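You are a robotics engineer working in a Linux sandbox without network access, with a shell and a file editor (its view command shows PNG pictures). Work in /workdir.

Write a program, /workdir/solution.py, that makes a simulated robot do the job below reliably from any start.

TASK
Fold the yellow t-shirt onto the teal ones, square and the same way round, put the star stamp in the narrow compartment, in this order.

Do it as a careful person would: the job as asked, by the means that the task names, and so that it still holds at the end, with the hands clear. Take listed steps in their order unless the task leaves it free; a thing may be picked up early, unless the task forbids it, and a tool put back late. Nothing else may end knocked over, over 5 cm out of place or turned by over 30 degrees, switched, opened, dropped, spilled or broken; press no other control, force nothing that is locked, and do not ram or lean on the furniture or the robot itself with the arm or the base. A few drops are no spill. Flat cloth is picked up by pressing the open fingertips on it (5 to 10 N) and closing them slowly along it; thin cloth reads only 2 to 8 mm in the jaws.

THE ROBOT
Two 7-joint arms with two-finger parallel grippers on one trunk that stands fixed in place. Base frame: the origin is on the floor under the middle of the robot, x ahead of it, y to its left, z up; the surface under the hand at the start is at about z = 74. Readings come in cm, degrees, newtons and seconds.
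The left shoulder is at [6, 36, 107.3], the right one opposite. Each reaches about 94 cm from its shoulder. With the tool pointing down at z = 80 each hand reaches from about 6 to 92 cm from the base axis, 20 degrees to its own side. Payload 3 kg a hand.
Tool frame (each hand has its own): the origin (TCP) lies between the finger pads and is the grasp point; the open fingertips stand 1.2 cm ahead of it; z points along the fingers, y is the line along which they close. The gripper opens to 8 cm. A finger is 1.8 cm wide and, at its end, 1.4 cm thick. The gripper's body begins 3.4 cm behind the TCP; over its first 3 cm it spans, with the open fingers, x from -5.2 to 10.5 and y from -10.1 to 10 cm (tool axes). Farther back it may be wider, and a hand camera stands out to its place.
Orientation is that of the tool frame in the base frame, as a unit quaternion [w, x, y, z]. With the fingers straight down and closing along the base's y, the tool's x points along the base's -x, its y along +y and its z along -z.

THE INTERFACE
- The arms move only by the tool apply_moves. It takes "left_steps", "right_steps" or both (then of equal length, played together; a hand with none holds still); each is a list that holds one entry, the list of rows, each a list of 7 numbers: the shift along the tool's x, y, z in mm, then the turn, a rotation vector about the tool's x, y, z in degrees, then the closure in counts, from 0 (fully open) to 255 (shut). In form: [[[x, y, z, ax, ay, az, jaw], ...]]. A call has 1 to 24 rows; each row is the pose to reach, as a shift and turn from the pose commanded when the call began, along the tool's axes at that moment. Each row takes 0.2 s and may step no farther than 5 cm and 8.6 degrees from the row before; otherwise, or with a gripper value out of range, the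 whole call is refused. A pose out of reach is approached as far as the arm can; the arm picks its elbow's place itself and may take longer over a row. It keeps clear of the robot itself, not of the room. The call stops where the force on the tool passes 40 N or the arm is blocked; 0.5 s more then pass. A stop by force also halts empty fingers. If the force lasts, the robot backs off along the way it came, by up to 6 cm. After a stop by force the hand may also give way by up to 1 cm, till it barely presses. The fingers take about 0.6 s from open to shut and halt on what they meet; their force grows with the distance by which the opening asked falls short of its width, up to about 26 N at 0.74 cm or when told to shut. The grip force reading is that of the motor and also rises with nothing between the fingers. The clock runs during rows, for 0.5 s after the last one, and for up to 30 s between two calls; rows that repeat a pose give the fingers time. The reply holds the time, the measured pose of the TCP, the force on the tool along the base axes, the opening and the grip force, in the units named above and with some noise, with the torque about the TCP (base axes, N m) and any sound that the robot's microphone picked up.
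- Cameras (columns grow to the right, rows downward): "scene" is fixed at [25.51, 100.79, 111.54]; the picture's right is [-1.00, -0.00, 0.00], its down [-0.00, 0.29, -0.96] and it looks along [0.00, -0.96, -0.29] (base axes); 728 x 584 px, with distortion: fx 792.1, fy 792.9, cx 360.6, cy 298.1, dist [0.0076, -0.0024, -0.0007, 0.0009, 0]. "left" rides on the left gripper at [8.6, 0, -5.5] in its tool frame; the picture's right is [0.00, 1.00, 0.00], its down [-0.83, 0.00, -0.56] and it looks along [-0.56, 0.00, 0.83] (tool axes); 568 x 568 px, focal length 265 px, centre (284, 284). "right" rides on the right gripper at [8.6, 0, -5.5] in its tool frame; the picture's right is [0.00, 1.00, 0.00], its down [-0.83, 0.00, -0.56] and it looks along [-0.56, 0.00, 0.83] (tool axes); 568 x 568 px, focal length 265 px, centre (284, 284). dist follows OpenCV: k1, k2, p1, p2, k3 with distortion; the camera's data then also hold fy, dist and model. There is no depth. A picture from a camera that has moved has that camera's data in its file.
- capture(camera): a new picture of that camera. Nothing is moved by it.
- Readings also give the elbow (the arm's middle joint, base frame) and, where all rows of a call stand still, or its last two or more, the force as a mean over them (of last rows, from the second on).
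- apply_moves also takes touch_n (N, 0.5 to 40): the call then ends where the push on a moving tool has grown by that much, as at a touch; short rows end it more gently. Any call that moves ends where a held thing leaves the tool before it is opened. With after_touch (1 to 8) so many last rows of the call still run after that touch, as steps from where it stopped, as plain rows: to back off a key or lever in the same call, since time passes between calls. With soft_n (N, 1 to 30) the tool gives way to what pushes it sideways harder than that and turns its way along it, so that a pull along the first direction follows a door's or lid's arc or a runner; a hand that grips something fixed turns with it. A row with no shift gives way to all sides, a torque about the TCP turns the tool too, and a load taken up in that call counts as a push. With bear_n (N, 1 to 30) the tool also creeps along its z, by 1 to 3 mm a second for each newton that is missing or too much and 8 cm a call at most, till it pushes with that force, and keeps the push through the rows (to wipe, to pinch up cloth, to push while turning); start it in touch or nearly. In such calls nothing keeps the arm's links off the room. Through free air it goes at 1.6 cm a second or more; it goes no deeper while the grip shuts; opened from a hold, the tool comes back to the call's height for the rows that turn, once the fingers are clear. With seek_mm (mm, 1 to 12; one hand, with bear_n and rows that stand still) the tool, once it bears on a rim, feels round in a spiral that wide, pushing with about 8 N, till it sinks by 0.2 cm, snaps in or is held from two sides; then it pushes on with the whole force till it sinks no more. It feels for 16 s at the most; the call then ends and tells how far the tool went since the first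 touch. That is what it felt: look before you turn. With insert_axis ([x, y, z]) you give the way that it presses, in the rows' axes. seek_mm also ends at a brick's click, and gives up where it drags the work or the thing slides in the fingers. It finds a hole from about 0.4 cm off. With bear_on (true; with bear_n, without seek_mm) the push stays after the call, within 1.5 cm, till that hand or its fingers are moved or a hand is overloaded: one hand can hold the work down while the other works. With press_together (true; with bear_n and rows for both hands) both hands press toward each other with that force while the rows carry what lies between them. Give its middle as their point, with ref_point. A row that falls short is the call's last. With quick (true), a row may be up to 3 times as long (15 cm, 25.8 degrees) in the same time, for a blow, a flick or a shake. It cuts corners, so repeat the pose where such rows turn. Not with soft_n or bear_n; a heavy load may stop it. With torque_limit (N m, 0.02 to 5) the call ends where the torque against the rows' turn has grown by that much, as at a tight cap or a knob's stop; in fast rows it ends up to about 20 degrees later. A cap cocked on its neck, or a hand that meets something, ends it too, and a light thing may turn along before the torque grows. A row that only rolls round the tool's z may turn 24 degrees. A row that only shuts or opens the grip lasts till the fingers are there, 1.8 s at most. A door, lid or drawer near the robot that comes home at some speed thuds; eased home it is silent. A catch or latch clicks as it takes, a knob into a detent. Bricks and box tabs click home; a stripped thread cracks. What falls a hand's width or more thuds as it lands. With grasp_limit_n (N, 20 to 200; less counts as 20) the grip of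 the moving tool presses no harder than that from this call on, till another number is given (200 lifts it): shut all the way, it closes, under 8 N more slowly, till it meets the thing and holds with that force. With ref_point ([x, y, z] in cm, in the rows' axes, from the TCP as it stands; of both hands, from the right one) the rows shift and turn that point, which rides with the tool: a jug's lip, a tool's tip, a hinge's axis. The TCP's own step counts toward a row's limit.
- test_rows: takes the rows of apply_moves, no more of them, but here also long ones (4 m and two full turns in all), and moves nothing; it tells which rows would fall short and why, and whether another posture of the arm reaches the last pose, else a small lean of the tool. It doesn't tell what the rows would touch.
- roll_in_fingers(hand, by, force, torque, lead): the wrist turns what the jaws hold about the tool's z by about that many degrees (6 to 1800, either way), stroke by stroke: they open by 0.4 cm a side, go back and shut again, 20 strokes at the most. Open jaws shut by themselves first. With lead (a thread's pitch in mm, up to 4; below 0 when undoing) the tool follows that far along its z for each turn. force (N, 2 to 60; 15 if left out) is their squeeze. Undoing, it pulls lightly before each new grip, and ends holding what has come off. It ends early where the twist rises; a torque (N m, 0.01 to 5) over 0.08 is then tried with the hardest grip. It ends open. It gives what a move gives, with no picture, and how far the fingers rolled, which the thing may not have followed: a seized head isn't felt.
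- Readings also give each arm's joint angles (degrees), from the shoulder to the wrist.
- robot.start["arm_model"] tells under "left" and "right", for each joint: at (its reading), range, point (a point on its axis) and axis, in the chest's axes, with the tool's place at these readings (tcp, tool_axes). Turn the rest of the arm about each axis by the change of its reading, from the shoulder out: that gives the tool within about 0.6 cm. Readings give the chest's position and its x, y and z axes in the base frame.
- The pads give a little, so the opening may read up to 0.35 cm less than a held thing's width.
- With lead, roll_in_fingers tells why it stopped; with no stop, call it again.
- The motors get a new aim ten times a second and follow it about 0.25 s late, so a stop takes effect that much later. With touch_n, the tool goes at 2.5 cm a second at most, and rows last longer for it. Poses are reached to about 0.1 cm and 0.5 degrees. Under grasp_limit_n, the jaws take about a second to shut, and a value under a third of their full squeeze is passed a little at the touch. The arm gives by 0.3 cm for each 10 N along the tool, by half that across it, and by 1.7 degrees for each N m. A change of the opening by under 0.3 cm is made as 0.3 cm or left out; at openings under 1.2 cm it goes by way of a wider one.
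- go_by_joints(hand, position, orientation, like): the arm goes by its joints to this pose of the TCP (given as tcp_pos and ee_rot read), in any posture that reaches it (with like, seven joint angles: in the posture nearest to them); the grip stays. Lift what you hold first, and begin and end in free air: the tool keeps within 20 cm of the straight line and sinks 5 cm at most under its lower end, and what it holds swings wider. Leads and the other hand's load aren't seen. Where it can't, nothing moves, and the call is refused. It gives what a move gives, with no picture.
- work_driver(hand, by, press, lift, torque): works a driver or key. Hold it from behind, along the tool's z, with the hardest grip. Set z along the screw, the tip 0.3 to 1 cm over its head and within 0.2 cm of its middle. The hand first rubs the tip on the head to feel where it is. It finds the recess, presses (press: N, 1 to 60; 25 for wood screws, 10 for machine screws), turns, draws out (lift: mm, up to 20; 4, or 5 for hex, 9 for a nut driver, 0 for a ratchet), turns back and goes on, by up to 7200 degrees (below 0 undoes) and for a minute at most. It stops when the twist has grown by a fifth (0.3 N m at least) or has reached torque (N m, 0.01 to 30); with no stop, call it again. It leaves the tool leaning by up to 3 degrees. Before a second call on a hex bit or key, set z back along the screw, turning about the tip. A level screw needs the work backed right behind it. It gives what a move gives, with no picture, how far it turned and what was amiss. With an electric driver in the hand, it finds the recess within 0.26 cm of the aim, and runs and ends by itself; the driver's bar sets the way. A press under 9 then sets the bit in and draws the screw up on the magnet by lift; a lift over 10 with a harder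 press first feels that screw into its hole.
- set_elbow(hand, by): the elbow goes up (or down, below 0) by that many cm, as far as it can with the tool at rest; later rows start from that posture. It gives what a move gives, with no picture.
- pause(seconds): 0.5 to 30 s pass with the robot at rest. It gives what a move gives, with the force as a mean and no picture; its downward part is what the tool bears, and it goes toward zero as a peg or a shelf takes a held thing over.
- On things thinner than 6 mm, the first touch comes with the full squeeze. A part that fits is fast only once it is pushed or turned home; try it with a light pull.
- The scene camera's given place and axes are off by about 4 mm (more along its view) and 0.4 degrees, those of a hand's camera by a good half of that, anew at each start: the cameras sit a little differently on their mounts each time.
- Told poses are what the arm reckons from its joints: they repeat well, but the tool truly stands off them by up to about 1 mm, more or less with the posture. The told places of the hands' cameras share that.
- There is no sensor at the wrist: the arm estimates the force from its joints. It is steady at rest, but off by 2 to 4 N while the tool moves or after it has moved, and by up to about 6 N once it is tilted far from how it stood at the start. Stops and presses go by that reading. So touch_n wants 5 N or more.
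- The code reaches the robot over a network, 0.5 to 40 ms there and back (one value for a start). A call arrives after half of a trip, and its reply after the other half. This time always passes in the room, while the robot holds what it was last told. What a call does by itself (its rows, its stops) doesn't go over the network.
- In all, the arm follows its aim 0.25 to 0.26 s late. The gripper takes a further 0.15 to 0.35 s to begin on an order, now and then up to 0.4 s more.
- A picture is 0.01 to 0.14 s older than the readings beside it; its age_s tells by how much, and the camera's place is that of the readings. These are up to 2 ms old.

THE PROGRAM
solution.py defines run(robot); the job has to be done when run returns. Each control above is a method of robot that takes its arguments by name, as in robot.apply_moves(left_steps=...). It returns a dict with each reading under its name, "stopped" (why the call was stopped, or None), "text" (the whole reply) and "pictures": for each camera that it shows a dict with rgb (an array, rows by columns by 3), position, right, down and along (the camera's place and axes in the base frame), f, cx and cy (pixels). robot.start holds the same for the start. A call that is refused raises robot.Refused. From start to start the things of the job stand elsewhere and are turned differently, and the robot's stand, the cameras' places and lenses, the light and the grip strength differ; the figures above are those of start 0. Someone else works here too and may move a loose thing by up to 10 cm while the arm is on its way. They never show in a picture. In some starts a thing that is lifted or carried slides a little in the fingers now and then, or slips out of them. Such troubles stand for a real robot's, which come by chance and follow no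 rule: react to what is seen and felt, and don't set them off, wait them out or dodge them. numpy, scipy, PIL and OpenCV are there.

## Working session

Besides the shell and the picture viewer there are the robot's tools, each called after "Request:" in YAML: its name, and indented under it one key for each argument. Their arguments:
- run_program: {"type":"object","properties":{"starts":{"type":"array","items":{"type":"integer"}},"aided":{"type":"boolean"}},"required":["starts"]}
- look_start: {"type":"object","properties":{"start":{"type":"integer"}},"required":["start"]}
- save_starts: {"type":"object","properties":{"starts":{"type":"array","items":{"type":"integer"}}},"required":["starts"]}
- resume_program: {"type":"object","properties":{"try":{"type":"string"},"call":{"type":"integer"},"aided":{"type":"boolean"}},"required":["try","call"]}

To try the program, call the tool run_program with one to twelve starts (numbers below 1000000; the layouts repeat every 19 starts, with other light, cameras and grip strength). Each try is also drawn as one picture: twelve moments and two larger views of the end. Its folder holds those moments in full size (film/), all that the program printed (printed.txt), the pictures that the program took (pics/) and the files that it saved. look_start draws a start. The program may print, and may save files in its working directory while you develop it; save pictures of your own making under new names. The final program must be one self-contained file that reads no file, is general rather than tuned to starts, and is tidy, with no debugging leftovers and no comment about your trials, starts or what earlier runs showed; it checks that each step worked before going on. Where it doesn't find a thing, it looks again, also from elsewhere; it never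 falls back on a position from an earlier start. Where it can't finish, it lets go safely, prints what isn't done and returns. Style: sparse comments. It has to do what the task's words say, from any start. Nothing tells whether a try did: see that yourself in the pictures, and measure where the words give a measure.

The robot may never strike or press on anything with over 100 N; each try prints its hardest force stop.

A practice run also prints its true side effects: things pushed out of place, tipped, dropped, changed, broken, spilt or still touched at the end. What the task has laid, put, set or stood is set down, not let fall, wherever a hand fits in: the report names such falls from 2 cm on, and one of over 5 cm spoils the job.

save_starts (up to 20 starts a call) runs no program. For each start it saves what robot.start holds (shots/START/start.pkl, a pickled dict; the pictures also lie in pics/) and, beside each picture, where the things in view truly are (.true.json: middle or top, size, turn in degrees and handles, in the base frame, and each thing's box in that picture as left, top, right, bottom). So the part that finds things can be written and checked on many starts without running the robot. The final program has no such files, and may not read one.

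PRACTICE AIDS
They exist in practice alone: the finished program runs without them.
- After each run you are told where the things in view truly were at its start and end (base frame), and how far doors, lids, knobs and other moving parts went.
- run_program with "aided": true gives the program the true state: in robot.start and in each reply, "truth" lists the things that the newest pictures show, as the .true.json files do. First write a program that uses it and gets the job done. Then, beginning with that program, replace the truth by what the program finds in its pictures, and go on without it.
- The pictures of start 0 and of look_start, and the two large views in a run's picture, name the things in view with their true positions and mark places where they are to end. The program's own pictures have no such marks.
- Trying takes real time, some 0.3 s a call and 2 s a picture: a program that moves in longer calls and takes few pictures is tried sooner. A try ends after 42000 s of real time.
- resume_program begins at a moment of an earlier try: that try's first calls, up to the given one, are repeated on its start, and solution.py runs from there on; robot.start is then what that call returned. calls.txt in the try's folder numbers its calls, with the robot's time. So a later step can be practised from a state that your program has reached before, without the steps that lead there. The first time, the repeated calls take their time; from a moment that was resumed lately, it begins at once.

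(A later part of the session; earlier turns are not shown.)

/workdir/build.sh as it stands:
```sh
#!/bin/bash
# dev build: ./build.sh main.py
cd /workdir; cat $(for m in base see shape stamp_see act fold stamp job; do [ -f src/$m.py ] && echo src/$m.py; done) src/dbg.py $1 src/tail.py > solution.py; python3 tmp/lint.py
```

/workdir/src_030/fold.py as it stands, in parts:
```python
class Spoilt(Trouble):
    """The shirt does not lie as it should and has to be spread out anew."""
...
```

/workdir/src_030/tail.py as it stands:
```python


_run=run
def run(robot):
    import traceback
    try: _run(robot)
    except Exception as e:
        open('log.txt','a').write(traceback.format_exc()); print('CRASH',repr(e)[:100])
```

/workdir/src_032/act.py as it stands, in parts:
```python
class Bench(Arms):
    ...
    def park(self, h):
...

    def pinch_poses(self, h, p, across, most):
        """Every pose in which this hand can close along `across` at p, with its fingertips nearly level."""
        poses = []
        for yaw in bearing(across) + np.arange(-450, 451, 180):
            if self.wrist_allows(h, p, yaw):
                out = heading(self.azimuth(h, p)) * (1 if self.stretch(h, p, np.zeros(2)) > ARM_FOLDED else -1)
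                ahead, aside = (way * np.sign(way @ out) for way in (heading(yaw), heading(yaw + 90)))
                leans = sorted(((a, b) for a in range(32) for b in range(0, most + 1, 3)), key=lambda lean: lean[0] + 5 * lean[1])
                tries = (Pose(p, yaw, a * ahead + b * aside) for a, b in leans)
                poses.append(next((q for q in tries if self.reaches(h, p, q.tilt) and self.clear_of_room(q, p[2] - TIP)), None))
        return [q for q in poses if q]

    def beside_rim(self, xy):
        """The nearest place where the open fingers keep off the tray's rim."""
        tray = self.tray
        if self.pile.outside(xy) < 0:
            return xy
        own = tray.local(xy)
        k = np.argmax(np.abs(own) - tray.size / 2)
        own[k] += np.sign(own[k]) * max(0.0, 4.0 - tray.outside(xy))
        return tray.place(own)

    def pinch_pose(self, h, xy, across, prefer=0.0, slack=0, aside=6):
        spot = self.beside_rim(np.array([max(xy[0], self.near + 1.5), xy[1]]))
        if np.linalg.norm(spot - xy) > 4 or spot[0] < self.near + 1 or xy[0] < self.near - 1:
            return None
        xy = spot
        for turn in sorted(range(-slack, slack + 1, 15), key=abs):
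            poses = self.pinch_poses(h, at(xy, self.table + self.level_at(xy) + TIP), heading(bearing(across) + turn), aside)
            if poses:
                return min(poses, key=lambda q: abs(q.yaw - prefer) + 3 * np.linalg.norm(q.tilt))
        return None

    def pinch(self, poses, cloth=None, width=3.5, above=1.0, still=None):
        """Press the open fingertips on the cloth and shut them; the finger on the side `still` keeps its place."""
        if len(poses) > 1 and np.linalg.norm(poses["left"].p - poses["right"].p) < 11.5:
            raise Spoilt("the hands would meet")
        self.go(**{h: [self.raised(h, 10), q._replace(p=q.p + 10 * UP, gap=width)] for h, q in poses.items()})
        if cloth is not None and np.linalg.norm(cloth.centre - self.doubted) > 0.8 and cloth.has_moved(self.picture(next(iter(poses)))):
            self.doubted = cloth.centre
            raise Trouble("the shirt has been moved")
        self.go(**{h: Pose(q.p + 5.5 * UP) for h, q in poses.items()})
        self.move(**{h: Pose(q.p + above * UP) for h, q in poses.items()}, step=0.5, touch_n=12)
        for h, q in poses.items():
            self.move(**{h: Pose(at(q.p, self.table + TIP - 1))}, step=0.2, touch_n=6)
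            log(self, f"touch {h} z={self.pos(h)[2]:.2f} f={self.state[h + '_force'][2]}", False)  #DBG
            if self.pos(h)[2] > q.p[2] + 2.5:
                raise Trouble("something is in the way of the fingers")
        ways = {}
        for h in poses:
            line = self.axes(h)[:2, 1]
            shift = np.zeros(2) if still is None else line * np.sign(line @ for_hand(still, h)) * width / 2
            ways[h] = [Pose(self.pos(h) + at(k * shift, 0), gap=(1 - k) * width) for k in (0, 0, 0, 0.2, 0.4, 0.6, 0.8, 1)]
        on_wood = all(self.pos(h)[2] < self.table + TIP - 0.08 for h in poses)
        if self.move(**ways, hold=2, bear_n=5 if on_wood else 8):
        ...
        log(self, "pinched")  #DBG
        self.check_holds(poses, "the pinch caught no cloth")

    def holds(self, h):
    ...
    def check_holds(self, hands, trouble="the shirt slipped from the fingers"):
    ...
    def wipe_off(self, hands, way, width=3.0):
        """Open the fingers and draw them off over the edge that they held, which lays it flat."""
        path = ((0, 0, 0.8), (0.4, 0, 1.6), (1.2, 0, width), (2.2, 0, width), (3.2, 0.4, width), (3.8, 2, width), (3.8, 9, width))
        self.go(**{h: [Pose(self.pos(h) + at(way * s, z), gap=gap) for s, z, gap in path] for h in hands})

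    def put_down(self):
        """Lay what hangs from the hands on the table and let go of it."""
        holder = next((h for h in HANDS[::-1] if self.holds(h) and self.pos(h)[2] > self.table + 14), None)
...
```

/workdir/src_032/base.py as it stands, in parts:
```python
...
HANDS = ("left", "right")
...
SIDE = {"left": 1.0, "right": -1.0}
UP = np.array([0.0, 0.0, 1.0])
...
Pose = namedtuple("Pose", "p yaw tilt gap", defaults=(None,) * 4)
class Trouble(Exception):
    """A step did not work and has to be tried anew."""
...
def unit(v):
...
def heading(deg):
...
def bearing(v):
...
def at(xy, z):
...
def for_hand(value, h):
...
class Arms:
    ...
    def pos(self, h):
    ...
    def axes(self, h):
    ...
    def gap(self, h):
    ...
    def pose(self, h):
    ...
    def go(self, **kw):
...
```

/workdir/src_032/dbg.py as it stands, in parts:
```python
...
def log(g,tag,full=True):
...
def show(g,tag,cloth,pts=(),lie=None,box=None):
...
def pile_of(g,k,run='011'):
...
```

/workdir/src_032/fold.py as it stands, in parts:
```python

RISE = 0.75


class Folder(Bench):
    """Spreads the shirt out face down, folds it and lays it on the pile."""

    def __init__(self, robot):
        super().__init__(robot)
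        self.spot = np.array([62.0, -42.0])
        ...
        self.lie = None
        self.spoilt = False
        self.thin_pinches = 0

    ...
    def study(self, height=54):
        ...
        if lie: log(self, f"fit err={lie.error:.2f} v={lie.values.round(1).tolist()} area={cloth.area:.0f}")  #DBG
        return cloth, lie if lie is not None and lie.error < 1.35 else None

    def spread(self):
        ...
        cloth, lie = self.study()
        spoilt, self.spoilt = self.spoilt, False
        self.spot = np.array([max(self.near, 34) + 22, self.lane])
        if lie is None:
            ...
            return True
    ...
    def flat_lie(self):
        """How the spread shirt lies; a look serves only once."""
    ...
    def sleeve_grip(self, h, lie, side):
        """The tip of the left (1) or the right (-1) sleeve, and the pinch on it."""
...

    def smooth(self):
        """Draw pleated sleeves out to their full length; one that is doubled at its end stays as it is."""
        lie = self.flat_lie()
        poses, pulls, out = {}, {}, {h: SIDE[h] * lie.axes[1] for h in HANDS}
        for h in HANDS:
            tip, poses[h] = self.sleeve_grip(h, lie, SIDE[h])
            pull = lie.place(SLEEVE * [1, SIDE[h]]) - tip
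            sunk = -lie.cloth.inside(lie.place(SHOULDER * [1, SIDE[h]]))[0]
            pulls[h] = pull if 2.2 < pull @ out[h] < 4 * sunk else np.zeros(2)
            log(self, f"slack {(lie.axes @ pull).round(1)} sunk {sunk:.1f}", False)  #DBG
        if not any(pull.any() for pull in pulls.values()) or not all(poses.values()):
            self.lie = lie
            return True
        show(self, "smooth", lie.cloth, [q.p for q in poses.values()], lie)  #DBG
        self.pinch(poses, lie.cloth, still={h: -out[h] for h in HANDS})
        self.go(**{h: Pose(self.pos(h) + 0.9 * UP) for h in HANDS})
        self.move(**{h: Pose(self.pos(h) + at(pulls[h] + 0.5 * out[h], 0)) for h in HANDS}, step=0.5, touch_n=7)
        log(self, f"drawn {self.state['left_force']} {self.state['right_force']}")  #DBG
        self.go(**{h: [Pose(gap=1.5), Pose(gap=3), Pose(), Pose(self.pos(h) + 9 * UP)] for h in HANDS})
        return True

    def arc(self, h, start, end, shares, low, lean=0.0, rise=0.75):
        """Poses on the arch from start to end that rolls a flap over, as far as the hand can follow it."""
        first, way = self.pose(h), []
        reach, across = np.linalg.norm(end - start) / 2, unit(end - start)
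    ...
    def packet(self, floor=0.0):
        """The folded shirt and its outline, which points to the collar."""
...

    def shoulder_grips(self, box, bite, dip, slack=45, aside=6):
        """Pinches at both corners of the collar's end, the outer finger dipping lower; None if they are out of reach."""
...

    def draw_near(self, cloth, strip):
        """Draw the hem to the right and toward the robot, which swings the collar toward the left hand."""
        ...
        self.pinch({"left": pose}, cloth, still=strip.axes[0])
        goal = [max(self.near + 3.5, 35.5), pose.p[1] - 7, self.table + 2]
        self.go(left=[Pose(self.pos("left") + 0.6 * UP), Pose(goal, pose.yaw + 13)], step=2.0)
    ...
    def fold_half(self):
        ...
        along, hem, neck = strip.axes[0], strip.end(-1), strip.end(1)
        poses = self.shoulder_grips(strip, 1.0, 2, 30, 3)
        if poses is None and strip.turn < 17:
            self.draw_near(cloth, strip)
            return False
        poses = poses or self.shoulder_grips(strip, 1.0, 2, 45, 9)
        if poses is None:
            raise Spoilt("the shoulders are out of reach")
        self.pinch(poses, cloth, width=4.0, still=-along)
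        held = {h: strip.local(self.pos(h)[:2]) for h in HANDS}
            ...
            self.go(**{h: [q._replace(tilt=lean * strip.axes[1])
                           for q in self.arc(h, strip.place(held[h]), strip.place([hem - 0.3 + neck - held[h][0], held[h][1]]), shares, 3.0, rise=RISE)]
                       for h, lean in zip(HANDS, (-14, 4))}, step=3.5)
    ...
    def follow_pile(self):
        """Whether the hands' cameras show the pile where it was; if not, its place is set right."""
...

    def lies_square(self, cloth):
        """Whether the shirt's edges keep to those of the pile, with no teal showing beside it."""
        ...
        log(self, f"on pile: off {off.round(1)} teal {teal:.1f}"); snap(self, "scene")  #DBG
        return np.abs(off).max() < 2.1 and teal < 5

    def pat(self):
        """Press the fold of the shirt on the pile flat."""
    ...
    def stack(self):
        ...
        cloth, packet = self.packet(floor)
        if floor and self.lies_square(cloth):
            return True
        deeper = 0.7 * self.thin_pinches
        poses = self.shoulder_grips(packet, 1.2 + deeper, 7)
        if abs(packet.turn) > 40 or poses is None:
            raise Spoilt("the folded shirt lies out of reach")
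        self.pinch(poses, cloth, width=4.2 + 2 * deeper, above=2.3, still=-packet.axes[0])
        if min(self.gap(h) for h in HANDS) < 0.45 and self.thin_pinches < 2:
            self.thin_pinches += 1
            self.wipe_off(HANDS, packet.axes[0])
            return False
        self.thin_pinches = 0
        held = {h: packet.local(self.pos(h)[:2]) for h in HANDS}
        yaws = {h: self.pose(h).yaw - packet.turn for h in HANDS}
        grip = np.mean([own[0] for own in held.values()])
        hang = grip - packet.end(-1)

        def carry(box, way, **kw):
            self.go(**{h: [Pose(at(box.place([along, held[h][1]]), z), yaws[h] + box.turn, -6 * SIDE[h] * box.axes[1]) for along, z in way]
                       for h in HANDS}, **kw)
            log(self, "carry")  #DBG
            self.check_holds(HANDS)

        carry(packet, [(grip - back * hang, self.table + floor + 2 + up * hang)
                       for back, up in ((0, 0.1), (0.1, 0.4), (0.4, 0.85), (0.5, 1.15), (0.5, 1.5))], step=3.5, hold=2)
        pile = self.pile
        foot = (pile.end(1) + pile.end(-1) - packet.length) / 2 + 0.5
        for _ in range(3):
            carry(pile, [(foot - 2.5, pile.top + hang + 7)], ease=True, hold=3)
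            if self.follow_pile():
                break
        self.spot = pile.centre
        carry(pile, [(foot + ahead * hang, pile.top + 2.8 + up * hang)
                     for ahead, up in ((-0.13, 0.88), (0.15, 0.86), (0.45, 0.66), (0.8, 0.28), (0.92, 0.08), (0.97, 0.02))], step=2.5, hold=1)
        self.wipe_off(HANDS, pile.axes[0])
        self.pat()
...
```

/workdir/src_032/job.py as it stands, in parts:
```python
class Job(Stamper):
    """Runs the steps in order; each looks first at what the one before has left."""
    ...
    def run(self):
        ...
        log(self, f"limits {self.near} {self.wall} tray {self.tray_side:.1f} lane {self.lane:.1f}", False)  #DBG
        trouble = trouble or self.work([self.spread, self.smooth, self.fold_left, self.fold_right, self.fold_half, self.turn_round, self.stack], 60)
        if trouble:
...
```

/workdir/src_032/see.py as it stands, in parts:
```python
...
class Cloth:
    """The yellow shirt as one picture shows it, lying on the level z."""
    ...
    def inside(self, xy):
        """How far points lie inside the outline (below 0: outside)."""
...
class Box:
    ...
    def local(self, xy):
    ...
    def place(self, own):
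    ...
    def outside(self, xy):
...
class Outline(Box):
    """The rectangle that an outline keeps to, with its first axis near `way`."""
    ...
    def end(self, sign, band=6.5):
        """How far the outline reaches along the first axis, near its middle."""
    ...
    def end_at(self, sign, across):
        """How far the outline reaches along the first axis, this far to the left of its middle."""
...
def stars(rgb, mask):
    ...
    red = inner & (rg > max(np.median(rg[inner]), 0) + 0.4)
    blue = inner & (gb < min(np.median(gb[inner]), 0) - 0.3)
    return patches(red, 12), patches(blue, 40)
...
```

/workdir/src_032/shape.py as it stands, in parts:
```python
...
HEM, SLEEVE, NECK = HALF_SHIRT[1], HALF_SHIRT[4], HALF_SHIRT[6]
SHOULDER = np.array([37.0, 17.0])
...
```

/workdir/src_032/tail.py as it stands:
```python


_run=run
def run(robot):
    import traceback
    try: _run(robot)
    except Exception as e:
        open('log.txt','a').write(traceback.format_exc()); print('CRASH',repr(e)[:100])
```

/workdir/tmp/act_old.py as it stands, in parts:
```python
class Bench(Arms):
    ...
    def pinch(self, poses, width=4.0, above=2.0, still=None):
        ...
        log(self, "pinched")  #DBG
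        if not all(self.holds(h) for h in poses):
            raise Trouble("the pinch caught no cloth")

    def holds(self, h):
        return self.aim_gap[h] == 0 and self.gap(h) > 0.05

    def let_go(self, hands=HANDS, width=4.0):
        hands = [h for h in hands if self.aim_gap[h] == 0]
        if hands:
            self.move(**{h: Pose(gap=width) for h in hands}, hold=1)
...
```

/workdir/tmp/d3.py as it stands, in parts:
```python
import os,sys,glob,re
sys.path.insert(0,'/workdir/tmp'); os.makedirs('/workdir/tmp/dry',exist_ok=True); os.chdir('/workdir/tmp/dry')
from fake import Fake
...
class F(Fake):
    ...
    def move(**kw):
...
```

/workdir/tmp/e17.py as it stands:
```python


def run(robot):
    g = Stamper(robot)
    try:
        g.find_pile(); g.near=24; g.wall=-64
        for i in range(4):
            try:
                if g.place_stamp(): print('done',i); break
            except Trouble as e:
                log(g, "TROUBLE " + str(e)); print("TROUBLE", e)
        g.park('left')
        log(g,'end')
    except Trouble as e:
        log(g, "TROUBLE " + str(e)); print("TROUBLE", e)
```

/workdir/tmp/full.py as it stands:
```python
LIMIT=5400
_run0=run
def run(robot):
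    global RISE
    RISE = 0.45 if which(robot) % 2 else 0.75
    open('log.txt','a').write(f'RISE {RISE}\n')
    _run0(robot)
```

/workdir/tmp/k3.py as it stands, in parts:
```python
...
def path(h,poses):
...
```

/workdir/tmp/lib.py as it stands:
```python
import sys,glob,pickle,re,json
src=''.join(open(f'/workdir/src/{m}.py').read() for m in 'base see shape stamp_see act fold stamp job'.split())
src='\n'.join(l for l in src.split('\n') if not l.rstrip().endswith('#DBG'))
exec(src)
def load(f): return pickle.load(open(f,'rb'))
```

```bash
cd /workdir; cat tmp/sub.py; cat tmp/d3.py; python3 - <<'EOF'
import sys; sys.path.insert(0,'/workdir/tmp')
import re
def sub(f,a,b):
    p=f'/workdir/src/{f}.py'; s=open(p).read(); assert s.count(a)==1,(f,a,s.count(a)); open(p,'w').write(s.replace(a,b))
sub('see','gb < min(np.median(gb[inner]), 0) - 0.3)','gb < min(np.median(gb[inner]) - 0.3, 0))')
sub('fold','lie.error < 1.35','lie.error < 1.55')
sub('act','if self.pile.outside(xy) < 0:','if self.pile.outside(xy) < 1.5:')
# dip inside the pose search
sub('act','''    def pinch_poses(self, h, p, across, most):
        """Every pose in which this hand can close along `across` at p, with its fingertips nearly level."""''','''    def pinch_poses(self, h, p, across, most, dip):
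        """Every pose in which this hand can close along `across` at p, the finger on that side dipping lower."""''')
sub('act','Pose(p, yaw, a * ahead + b * aside) for','Pose(p, yaw, a * ahead + b * aside - dip * across) for')
sub('act','prefer=0.0, slack=0, aside=6):','prefer=0.0, slack=0, aside=6, dip=0):')
sub('act','heading(bearing(across) + turn), aside)','heading(bearing(across) + turn), aside, dip)')
sub('act','''            raise Spoilt("the hands would meet")
''','''            raise Spoilt("the hands would meet")
        for h in set(HANDS) - set(poses):
            self.park(h)
''')
sub('act','''        self.check_holds(poses, "the pinch caught no cloth")
''','''        if not all(self.holds(h) for h in poses):
            self.let_go(poses, still)
            raise Trouble("the pinch caught no cloth")

    def let_go(self, hands, still):
        """Undo a pinch."""
        self.go(**{h: Pose(self.pos(h) + 0.5 * UP) for h in hands})
        self.wipe_off(hands, {h: np.zeros(2) if still is None else -unit(for_hand(still, h)) for h in hands})
''')
sub('act','''        path = ((0, 0, 0.8), (0.4, 0, 1.6), (1.2, 0, width), (2.2, 0, width), (3.2, 0.4, width), (3.8, 2, width), (3.8, 9, width))
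        self.go(**{h: [Pose(self.pos(h) + at(way * s, z), gap=gap) for s, z, gap in path] for h in hands})
''','''        path = ((0, 0, 0.8), (0.4, 0, 1.6), (1.2, 0, width), (2.2, 0, width), (3.2, 0.4, width), (3.8, 2, width), (3.8, 9, width))
        apart = {h: [0, 4 * (h == "left"), 0] for h in hands}
        self.go(**{h: [Pose(self.pos(h) + at(for_hand(way, h) * s, z) + np.multiply(apart[h], z > 2), gap=gap) for s, z, gap in path]
                   for h in hands})
''')
s=open('/workdir/src/fold.py').read()
a=s.index('    def smooth(self):'); b=s.index('    def arc(self')
s=s[:a]+'''    def smooth(self):
        """Draw pleated sleeves out to their full length; True once that gains no more."""
        lie = self.flat_lie()
        poses, pulls, out = {}, {}, {h: SIDE[h] * lie.axes[1] for h in HANDS}
        for h in HANDS:
            tip, poses[h] = self.sleeve_grip(h, lie, SIDE[h])
            pull = lie.place(SLEEVE * [1, SIDE[h]]) - tip
            slack, sunk = pull @ out[h], -lie.cloth.inside(lie.place(SHOULDER * [1, SIDE[h]]))[0]
            pleated = (3.0 if h in self.slack else 2.2) < slack < 4 * sunk or h == "left" and slack > 3.5
            pulls[h] = pull * (pleated and slack < self.slack.get(h, np.inf) - 1.5)
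            self.slack[h] = slack
            log(self, f"slack {(lie.axes @ pull).round(1)} sunk {sunk:.1f}", False)  #DBG
        if not any(pull.any() for pull in pulls.values()) or not all(poses.values()):
            self.lie = lie
            return True
        show(self, "smooth", lie.cloth, [q.p for q in poses.values()], lie)  #DBG
        self.pinch(poses, lie.cloth, still={h: -out[h] for h in HANDS})
        self.go(**{h: Pose(self.pos(h) + 1.2 * UP) for h in HANDS})
        self.move(**{h: Pose(self.pos(h) + at(pulls[h] + 0.5 * out[h], 0)) for h in HANDS}, step=0.5, touch_n=7)
        log(self, f"drawn {self.state['left_force']} {self.state['right_force']}")  #DBG
        self.go(**{h: [Pose(gap=1.5), Pose(gap=3), Pose(), Pose(self.pos(h) + 9 * UP)] for h in HANDS})
        return False

'''+s[b:]
a=s.index('    def shoulder_grips('); b=s.index('    def draw_near(')
s=s[:a]+'''    def shoulder_grips(self, box, inset, bite, **style):
        """Pinches at both corners of the collar's end; None if they are out of reach."""
        poses = {}
        for h in HANDS:
            across = SIDE[h] * (box.size[1] / 2 - inset)
            poses[h] = self.pinch_pose(h, box.place([box.end_at(1, across) - bite, across]), box.axes[0], box.turn - 90 * SIDE[h], **style)
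            if poses[h]: log(self, f"{h} {poses[h].p.round(1)} yaw {poses[h].yaw:.0f} tilt {poses[h].tilt.round()}", False)  #DBG
        return poses if all(poses.values()) else None

'''+s[b:]
open('/workdir/src/fold.py','w').write(s)
sub('fold','''        self.spoilt = False
        self.thin''','''        self.slack = {}
        self.spoilt = False
        self.thin''')
sub('fold','''        spoilt, self.spoilt = self.spoilt, False
''','''        spoilt, self.spoilt, self.slack = self.spoilt, False, {}
''')
sub('fold','''        poses = self.shoulder_grips(strip, 1.0, 2, 30, 3)
        if poses is None and strip.turn < 17:
            self.draw_near(cloth, strip)
            return False
        poses = poses or self.shoulder_grips(strip, 1.0, 2, 45, 9)
        if poses is None:
            raise Spoilt("the shoulders are out of reach")
''','''        for slack, aside, drawn in ((15, 0, 4), (30, 3, 4), (30, 6, 17), (45, 12, 17)):
            poses = self.shoulder_grips(strip, 1.5, 1.0, slack=slack, aside=aside, dip=4)
            if poses:
                break
            if strip.turn < drawn:
                self.draw_near(cloth, strip)
                return False
        else:
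            raise Spoilt("the shoulders are out of reach")
''')
sub('fold','max(self.near + 3.5, 35.5)','max(self.near + 1.8, 35.5)')
sub('fold','shares, 3.0, rise=RISE)','shares, 3.0, rise=0.6)')
sub('fold','''

RISE = 0.75

''','''
''')
s=open('/workdir/src/fold.py').read()
a=s.index('        deeper = 0.7 * self.thin_pinches')
s=s[:a]+'''        deeper = 0.7 * self.thin_pinches
        poses = self.shoulder_grips(packet, 1.8, 1.2 + deeper, slack=45, aside=12, dip=7)
        if abs(packet.turn) > 40 or poses is None:
            raise Spoilt("the folded shirt lies out of reach")
        self.pinch(poses, cloth, width=4.2 + 2 * deeper, above=2.3, still=-packet.axes[0])
        if min(self.gap(h) for h in HANDS) < 0.45 and self.thin_pinches < 2:
            self.thin_pinches += 1
            self.let_go(HANDS, -packet.axes[0])
            return False
        self.thin_pinches = 0
        held = {h: packet.local(self.pos(h)[:2]) - [packet.end(-1), 0] for h in HANDS}
        yaws = {h: self.pose(h).yaw - packet.turn for h in HANDS}

        def carry(box, foot, level, way, **kw):
            """Move the hands to places ahead of the fold and above it, given as shares of their distance from it."""
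            self.go(**{h: [Pose(at(box.place([foot + ahead * hang, across]), level + up * hang), yaws[h] + box.turn, -6 * SIDE[h] * box.axes[1])
                           for ahead, up in way] for h, (hang, across) in held.items()}, **kw)
            log(self, "carry")  #DBG
            self.check_holds(HANDS)

        carry(packet, packet.end(-1), self.table + floor + 2, [(1, 0.1), (0.9, 0.4), (0.6, 0.85), (0.5, 1.15), (0.5, 1.5)], step=3.5, hold=2)
        pile = self.pile
        foot = (pile.end(1) + pile.end(-1) - packet.length) / 2 + 0.7
        for _ in range(3):
            carry(pile, foot - 2.5, pile.top + 7, [(0, 1)], ease=True, hold=3)
            if self.follow_pile():
                break
        self.spot = pile.centre
        carry(pile, foot, pile.top + 2.8, [(-0.13, 0.88), (0.15, 0.86), (0.45, 0.66), (0.8, 0.28), (0.92, 0.08), (0.97, 0.02)], step=2.5, hold=1)
        self.wipe_off(HANDS, pile.axes[0])
        self.pat()
        return False
'''
open('/workdir/src/fold.py','w').write(s)
EOF
head -8 src/fold.py
```

```text
def sub(f,a,b,n=1):
    s=open(f).read(); assert s.count(a)>=1,(f,a); open(f,'w').write(s.replace(a,b) if n==0 else s.replace(a,b,n))
def between(f,a,b,new):
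    s=open(f).read(); i=s.index(a); j=s.index(b,i) if b else len(s); open(f,'w').write(s[:i]+new+s[j:])
import os,sys,glob,re
sys.path.insert(0,'/workdir/tmp'); os.makedirs('/workdir/tmp/dry',exist_ok=True); os.chdir('/workdir/tmp/dry')
from fake import Fake
exec(open('/workdir/solution.py').read())
class F(Fake):
    def apply_moves(s,**kw):
        r=dict(super().apply_moves(**kw),text='')
        return r
    def capture(s,camera): return dict(s.st)
    def go_by_joints(s,**kw): return dict(s.st)
lowest_point=lambda pics,top: top-[0,0,50]
Cloth.has_moved=lambda s,p: False
def trial(run,views,step,**kw):
    d=f'/workdir/runs/{run}'; k=int(run.split('start')[1])%19
    L=open(d+'/log.txt').read(); r=F(k); g=Job(r)
    g.near,g.wall=map(float,re.search(r'limits (\S+) (\S+)',L).groups())
    pile_of(g,run.split('start')[1],run[:3])
    pics=[pickle.load(open(glob.glob(f'{d}/v{v:02d}_*.pkl')[0],'rb'))[0] for v in views]
    def view(h,target,height,back=0):
        g.park(OTHER[h]); g.go(**{h:g.view_pose(target,height)}); return pics[0]
    g.view=view; g.picture=lambda c: pics[0]; g.renew_pile=lambda: True; g.follow_pile=lambda: True
    def ap(h,**kw): pass
    mv=g.move
    def move(**kw):
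        if kw.get('step')==0.2: kw={**kw,**{h:Pose(at(kw[h].p,75.5)) for h in HANDS if h in kw}}
        return mv(**kw)
    g.move=move
    for a,v in kw.items(): setattr(g,a,v)
    open('log.txt','w').close()
    try: out=getattr(g,step)()
    except Trouble as e: out=repr(e)
    tags=[l[1:l.index('] t=')] for l in open('log.txt') if l.startswith('[') and not l.startswith('[touch')]
    print(run[2:],views,step,out,round(r.t),re.sub(' +',' ','; '.join(t[:60] for t in tags)).replace('array','')[:230])
if __name__=='__main__':
    for a in [('028_start39',[6],'smooth'),('028_start55',[4],'smooth'),('028_start42',[5],'smooth'),('028_start55',[4],'fold_left'),('028_start43',[8],'fold_right'),('028_start39',[11],'fold_right'),('028_start54',[9],'fold_right'),
          ('028_start42',[9],'fold_half'),('028_start55',[8],'turn_round'),('028_start54',[12],'turn_round'),('028_start55',[10],'stack'),
          ('028_start40',[3],'spread'),('028_start40',[6],'spread'),('028_start43',[4],'spread'),('028_start43',[9],'spread'),('028_start39',[8],'spread'),('028_start54',[3],'spread')]: trial(*a)
    trial('028_start55',[11],'stack',spot=np.array([48,21.]))


class Folder(Bench):
    """Spreads the shirt out face down, folds it and lays it on the pile."""

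    def __init__(self, robot):
        super().__init__(robot)
        self.spot = np.array([62.0, -42.0])
```

```bash
cd /workdir; echo 'LIMIT=9000' > tmp/full.py; ./build.sh tmp/full.py; cat > tmp/d5.py <<'EOF'
exec(open('/workdir/tmp/d3.py').read().split("if __name__")[0])
for d in sorted(glob.glob('/workdir/runs/03[02]*')):
    k=int(d.split('start')[1])%19; L=open(d+'/log.txt').read(); g=Job(F(k))
    g.near,g.wall=map(float,re.search(r'limits (\S+) (\S+)',L).groups()); pile_of(g,d.split('start')[1],d.split('/')[-1][:3])
    out=[]
    for f in sorted(glob.glob(d+'/v*box.pkl')):
        pic,t=pickle.load(open(f,'rb')); c=Cloth(pic,74.5)
        if c.area>600:
            s=Outline(c.edge,heading(0))
            for i,(slack,aside) in enumerate(((15,0),(30,3),(30,6),(45,12))):
                p=g.shoulder_grips(s,1.5,1.0,slack=slack,aside=aside,dip=4)
                if p: break
            out.append(f"H {s.turn:.0f}d tier{i} "+(' '.join(f"{q.p[:2].round().astype(int)}y{q.yaw-s.turn:.0f} dip{-q.tilt@heading(q.yaw+90*SIDE[h]):.0f} a{q.tilt@heading(q.yaw):.0f}" for h,q in p.items()) if p else 'None'))
        elif t['centre'][2]>78.5:
            c=Cloth(pic,g.pile.top+2); s=Outline(c.edge,g.pile.axes[0]); p=g.shoulder_grips(s,1.8,1.2,slack=45,aside=12,dip=7)
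            out.append("K "+(' '.join(f"{q.p.round().astype(int)}y{q.yaw-s.turn:.0f} dip{-q.tilt@heading(q.yaw+90*SIDE[h]):.0f} a{q.tilt@heading(q.yaw):.0f}" for h,q in p.items()) if p else 'None'))
    if out: print(d[-2:],f'near{g.near:.0f}',' | '.join(out[:4]))
EOF
python3 tmp/d5.py
```

```text
70 near34 H 1d tier1 [77 -4]y-75 dip1 a17 [ 78 -19]y90 dip4 a-0 | H -3d tier2 [78 -6]y-60 dip-2 a17 [ 77 -19]y90 dip4 a-0
71 near34 H -13d tier3 None | H 2d tier0 [73 -6]y-90 dip4 a8 [ 75 -21]y90 dip4 a0 | H 1d tier0 [71 -5]y-90 dip4 a-0 [ 74 -22]y90 dip4 a0 | K [68 35 79]y-90 dip7 a-0 [66 19 79]y90 dip1 a14
72 near29 H -3d tier1 [75 -8]y-75 dip1 a19 [ 74 -22]y90 dip4 a0 | K [56 30 80]y-90 dip7 a-0 [55 12 80]y90 dip7 a-0
74 near24 H -8d tier3 None | H 1d tier1 [ 73 -11]y-75 dip1 a15 [ 74 -26]y90 dip4 a-0
75 near24 H -2d tier0 [74 -1]y-90 dip4 a1 [ 74 -17]y90 dip4 a-0 | K [58 38 78]y-90 dip7 a-0 [58 21 78]y90 dip7 a1
76 near30 H -7d tier1 [76 -7]y-60 dip1 a19 [ 76 -22]y90 dip4 a-0 | K [60 28 80]y-90 dip7 a-0 [60 14 80]y90 dip7 a0
77 near29 H 1d tier0 [75 -5]y-75 dip4 a14 [ 75 -20]y90 dip4 a0 | K [67 26 79]y-90 dip7 a-0 [62 12 79]y90 dip7 a0
78 near25 H -1d tier3 [ 74 -15]y-225 dip-4 a-28 [ 75 -29]y90 dip4 a0 | H 9d tier1 [ 72 -14]y-75 dip1 a17 [ 74 -28]y90 dip4 a0 | H 13d tier0 [ 71 -13]y-90 dip4 a15 [ 74 -26]y90 dip4 a0 | H -3d tier3 None
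79 near24 H -2d tier0 [74 -2]y-90 dip4 a8 [ 74 -17]y90 dip4 a-0 | K [57 32 81]y-90 dip7 a-0 [56 16 81]y90 dip7 a-0
80 near35 H -2d tier3 None | H 8d tier1 [ 75 -11]y-60 dip1 a18 [ 77 -24]y90 dip4 a0 | H -1d tier3 [ 78 -11]y-225 dip-1 a-31 [ 78 -25]y90 dip4 a-0 | H 10d tier1 [ 74 -10]y-75 dip1 a17 [ 77 -23]y90 dip4 a-0
81 near24 H -3d tier1 [74 -9]y-75 dip1 a16 [ 75 -23]y90 dip4 a-0 | K [56 33 80]y-90 dip7 a0 [61 19 80]y90 dip7 a8
82 near34 H -2d tier3 [ 77 -12]y-225 dip-1 a-31 [ 77 -27]y90 dip4 a-0 | H 10d tier1 [ 75 -10]y-60 dip1 a17 [ 77 -25]y90 dip4 a-0 | K [66 22 80]y-90 dip7 a-0 [69  8 80]y90 dip7 a1
83 near30 H -6d tier3 None | H 6d tier0 [73 -7]y-90 dip4 a12 [ 75 -22]y90 dip4 a0 | K [59 26 80]y-90 dip7 a0 [59 10 80]y90 dip7 a0 | K [59 26 80]y-90 dip7 a-0 [59 10 80]y90 dip7 a-0
84 near30 H 0d tier1 [74 -9]y-75 dip1 a18 [ 75 -24]y90 dip4 a-0 | K [66 22 79]y-90 dip7 a-0 [64  8 79]y90 dip7 a0
85 near40 H -4d tier3 None | H 9d tier1 [80 -1]y-75 dip1 a19 [ 82 -14]y75 dip1 a11 | H 9d tier0 [78 -1]y-75 dip4 a14 [ 82 -15]y75 dip4 a13 | H 8d tier0 [77 -1]y-75 dip4 a12 [ 81 -15]y75 dip4 a10
86 near40 H -4d tier3 None | H 8d tier1 [80 -1]y-60 dip1 a17 [ 82 -15]y75 dip1 a7 | K None
87 near24 H -3d tier2 [ 75 -11]y-60 dip-2 a18 [ 75 -26]y90 dip4 a0 | H 9d tier0 [ 72 -10]y-90 dip4 a14 [ 75 -24]y90 dip4 a-0
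88 near35 H -2d tier0 [76 -1]y-75 dip4 a12 [ 76 -16]y90 dip4 a0
89 near35 H -3d tier1 [77 -5]y-60 dip1 a15 [ 77 -19]y90 dip4 a-0 | K [68 27 80]y-90 dip7 a-0 [67 13 80]y90 dip7 a7
90 near35 H -0d tier1 [78 -2]y-75 dip1 a15 [ 77 -16]y90 dip4 a0 | H -1d tier1 [77 -2]y-75 dip1 a14 [ 76 -17]y90 dip4 a-0 | K [67 35 80]y-90 dip7 a0 [65 21 80]y90 dip4 a16
92 near40 H -5d tier3 None | H 6d tier3 None
```

```bash
cd /workdir; cat > tmp/sub.py <<'EOF'
def sub(f,a,b):
    p=f'/workdir/src/{f}.py'; s=open(p).read(); assert s.count(a)==1,(f,a,s.count(a)); open(p,'w').write(s.replace(a,b))
def between(f,a,b,new):
    p=f'/workdir/src/{f}.py'; s=open(p).read(); i=s.index(a); j=s.index(b,i) if b else len(s); open(p,'w').write(s[:i]+new+s[j:])
EOF
python3 - <<'EOF'
import sys; sys.path.insert(0,'/workdir/tmp')
from sub import *
sub('fold','def lies_square(self, cloth):','def lies_square(self, cloth, slack):')
sub('fold','return np.abs(off).max() < 2.1 and teal < 5','return -2.1 < off.min() and off.max() < 1.8 + slack and teal < 5')
sub('fold','''        if floor and self.lies_square(cloth):
            return True
        deeper = 0.7 * self.thin_pinches
        poses = self.shoulder_grips(packet, 1.8, 1.2 + deeper, slack=45, aside=12, dip=7)
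''','''        deeper = 0.7 * self.thin_pinches
        poses = self.shoulder_grips(packet, 1.8, 1.2 + deeper, slack=45, aside=15, dip=7)
        if floor and self.lies_square(cloth, 0.0 if poses else 0.4):
            return True
''')
sub('job','self.stack], 60)','self.stack], 80)')
EOF
sed -i 's/^def run(robot):/LIMIT=9000\ndef run(robot):/' tmp/e17.py; ./build.sh tmp/e17.py
```

```text
(no output)
```

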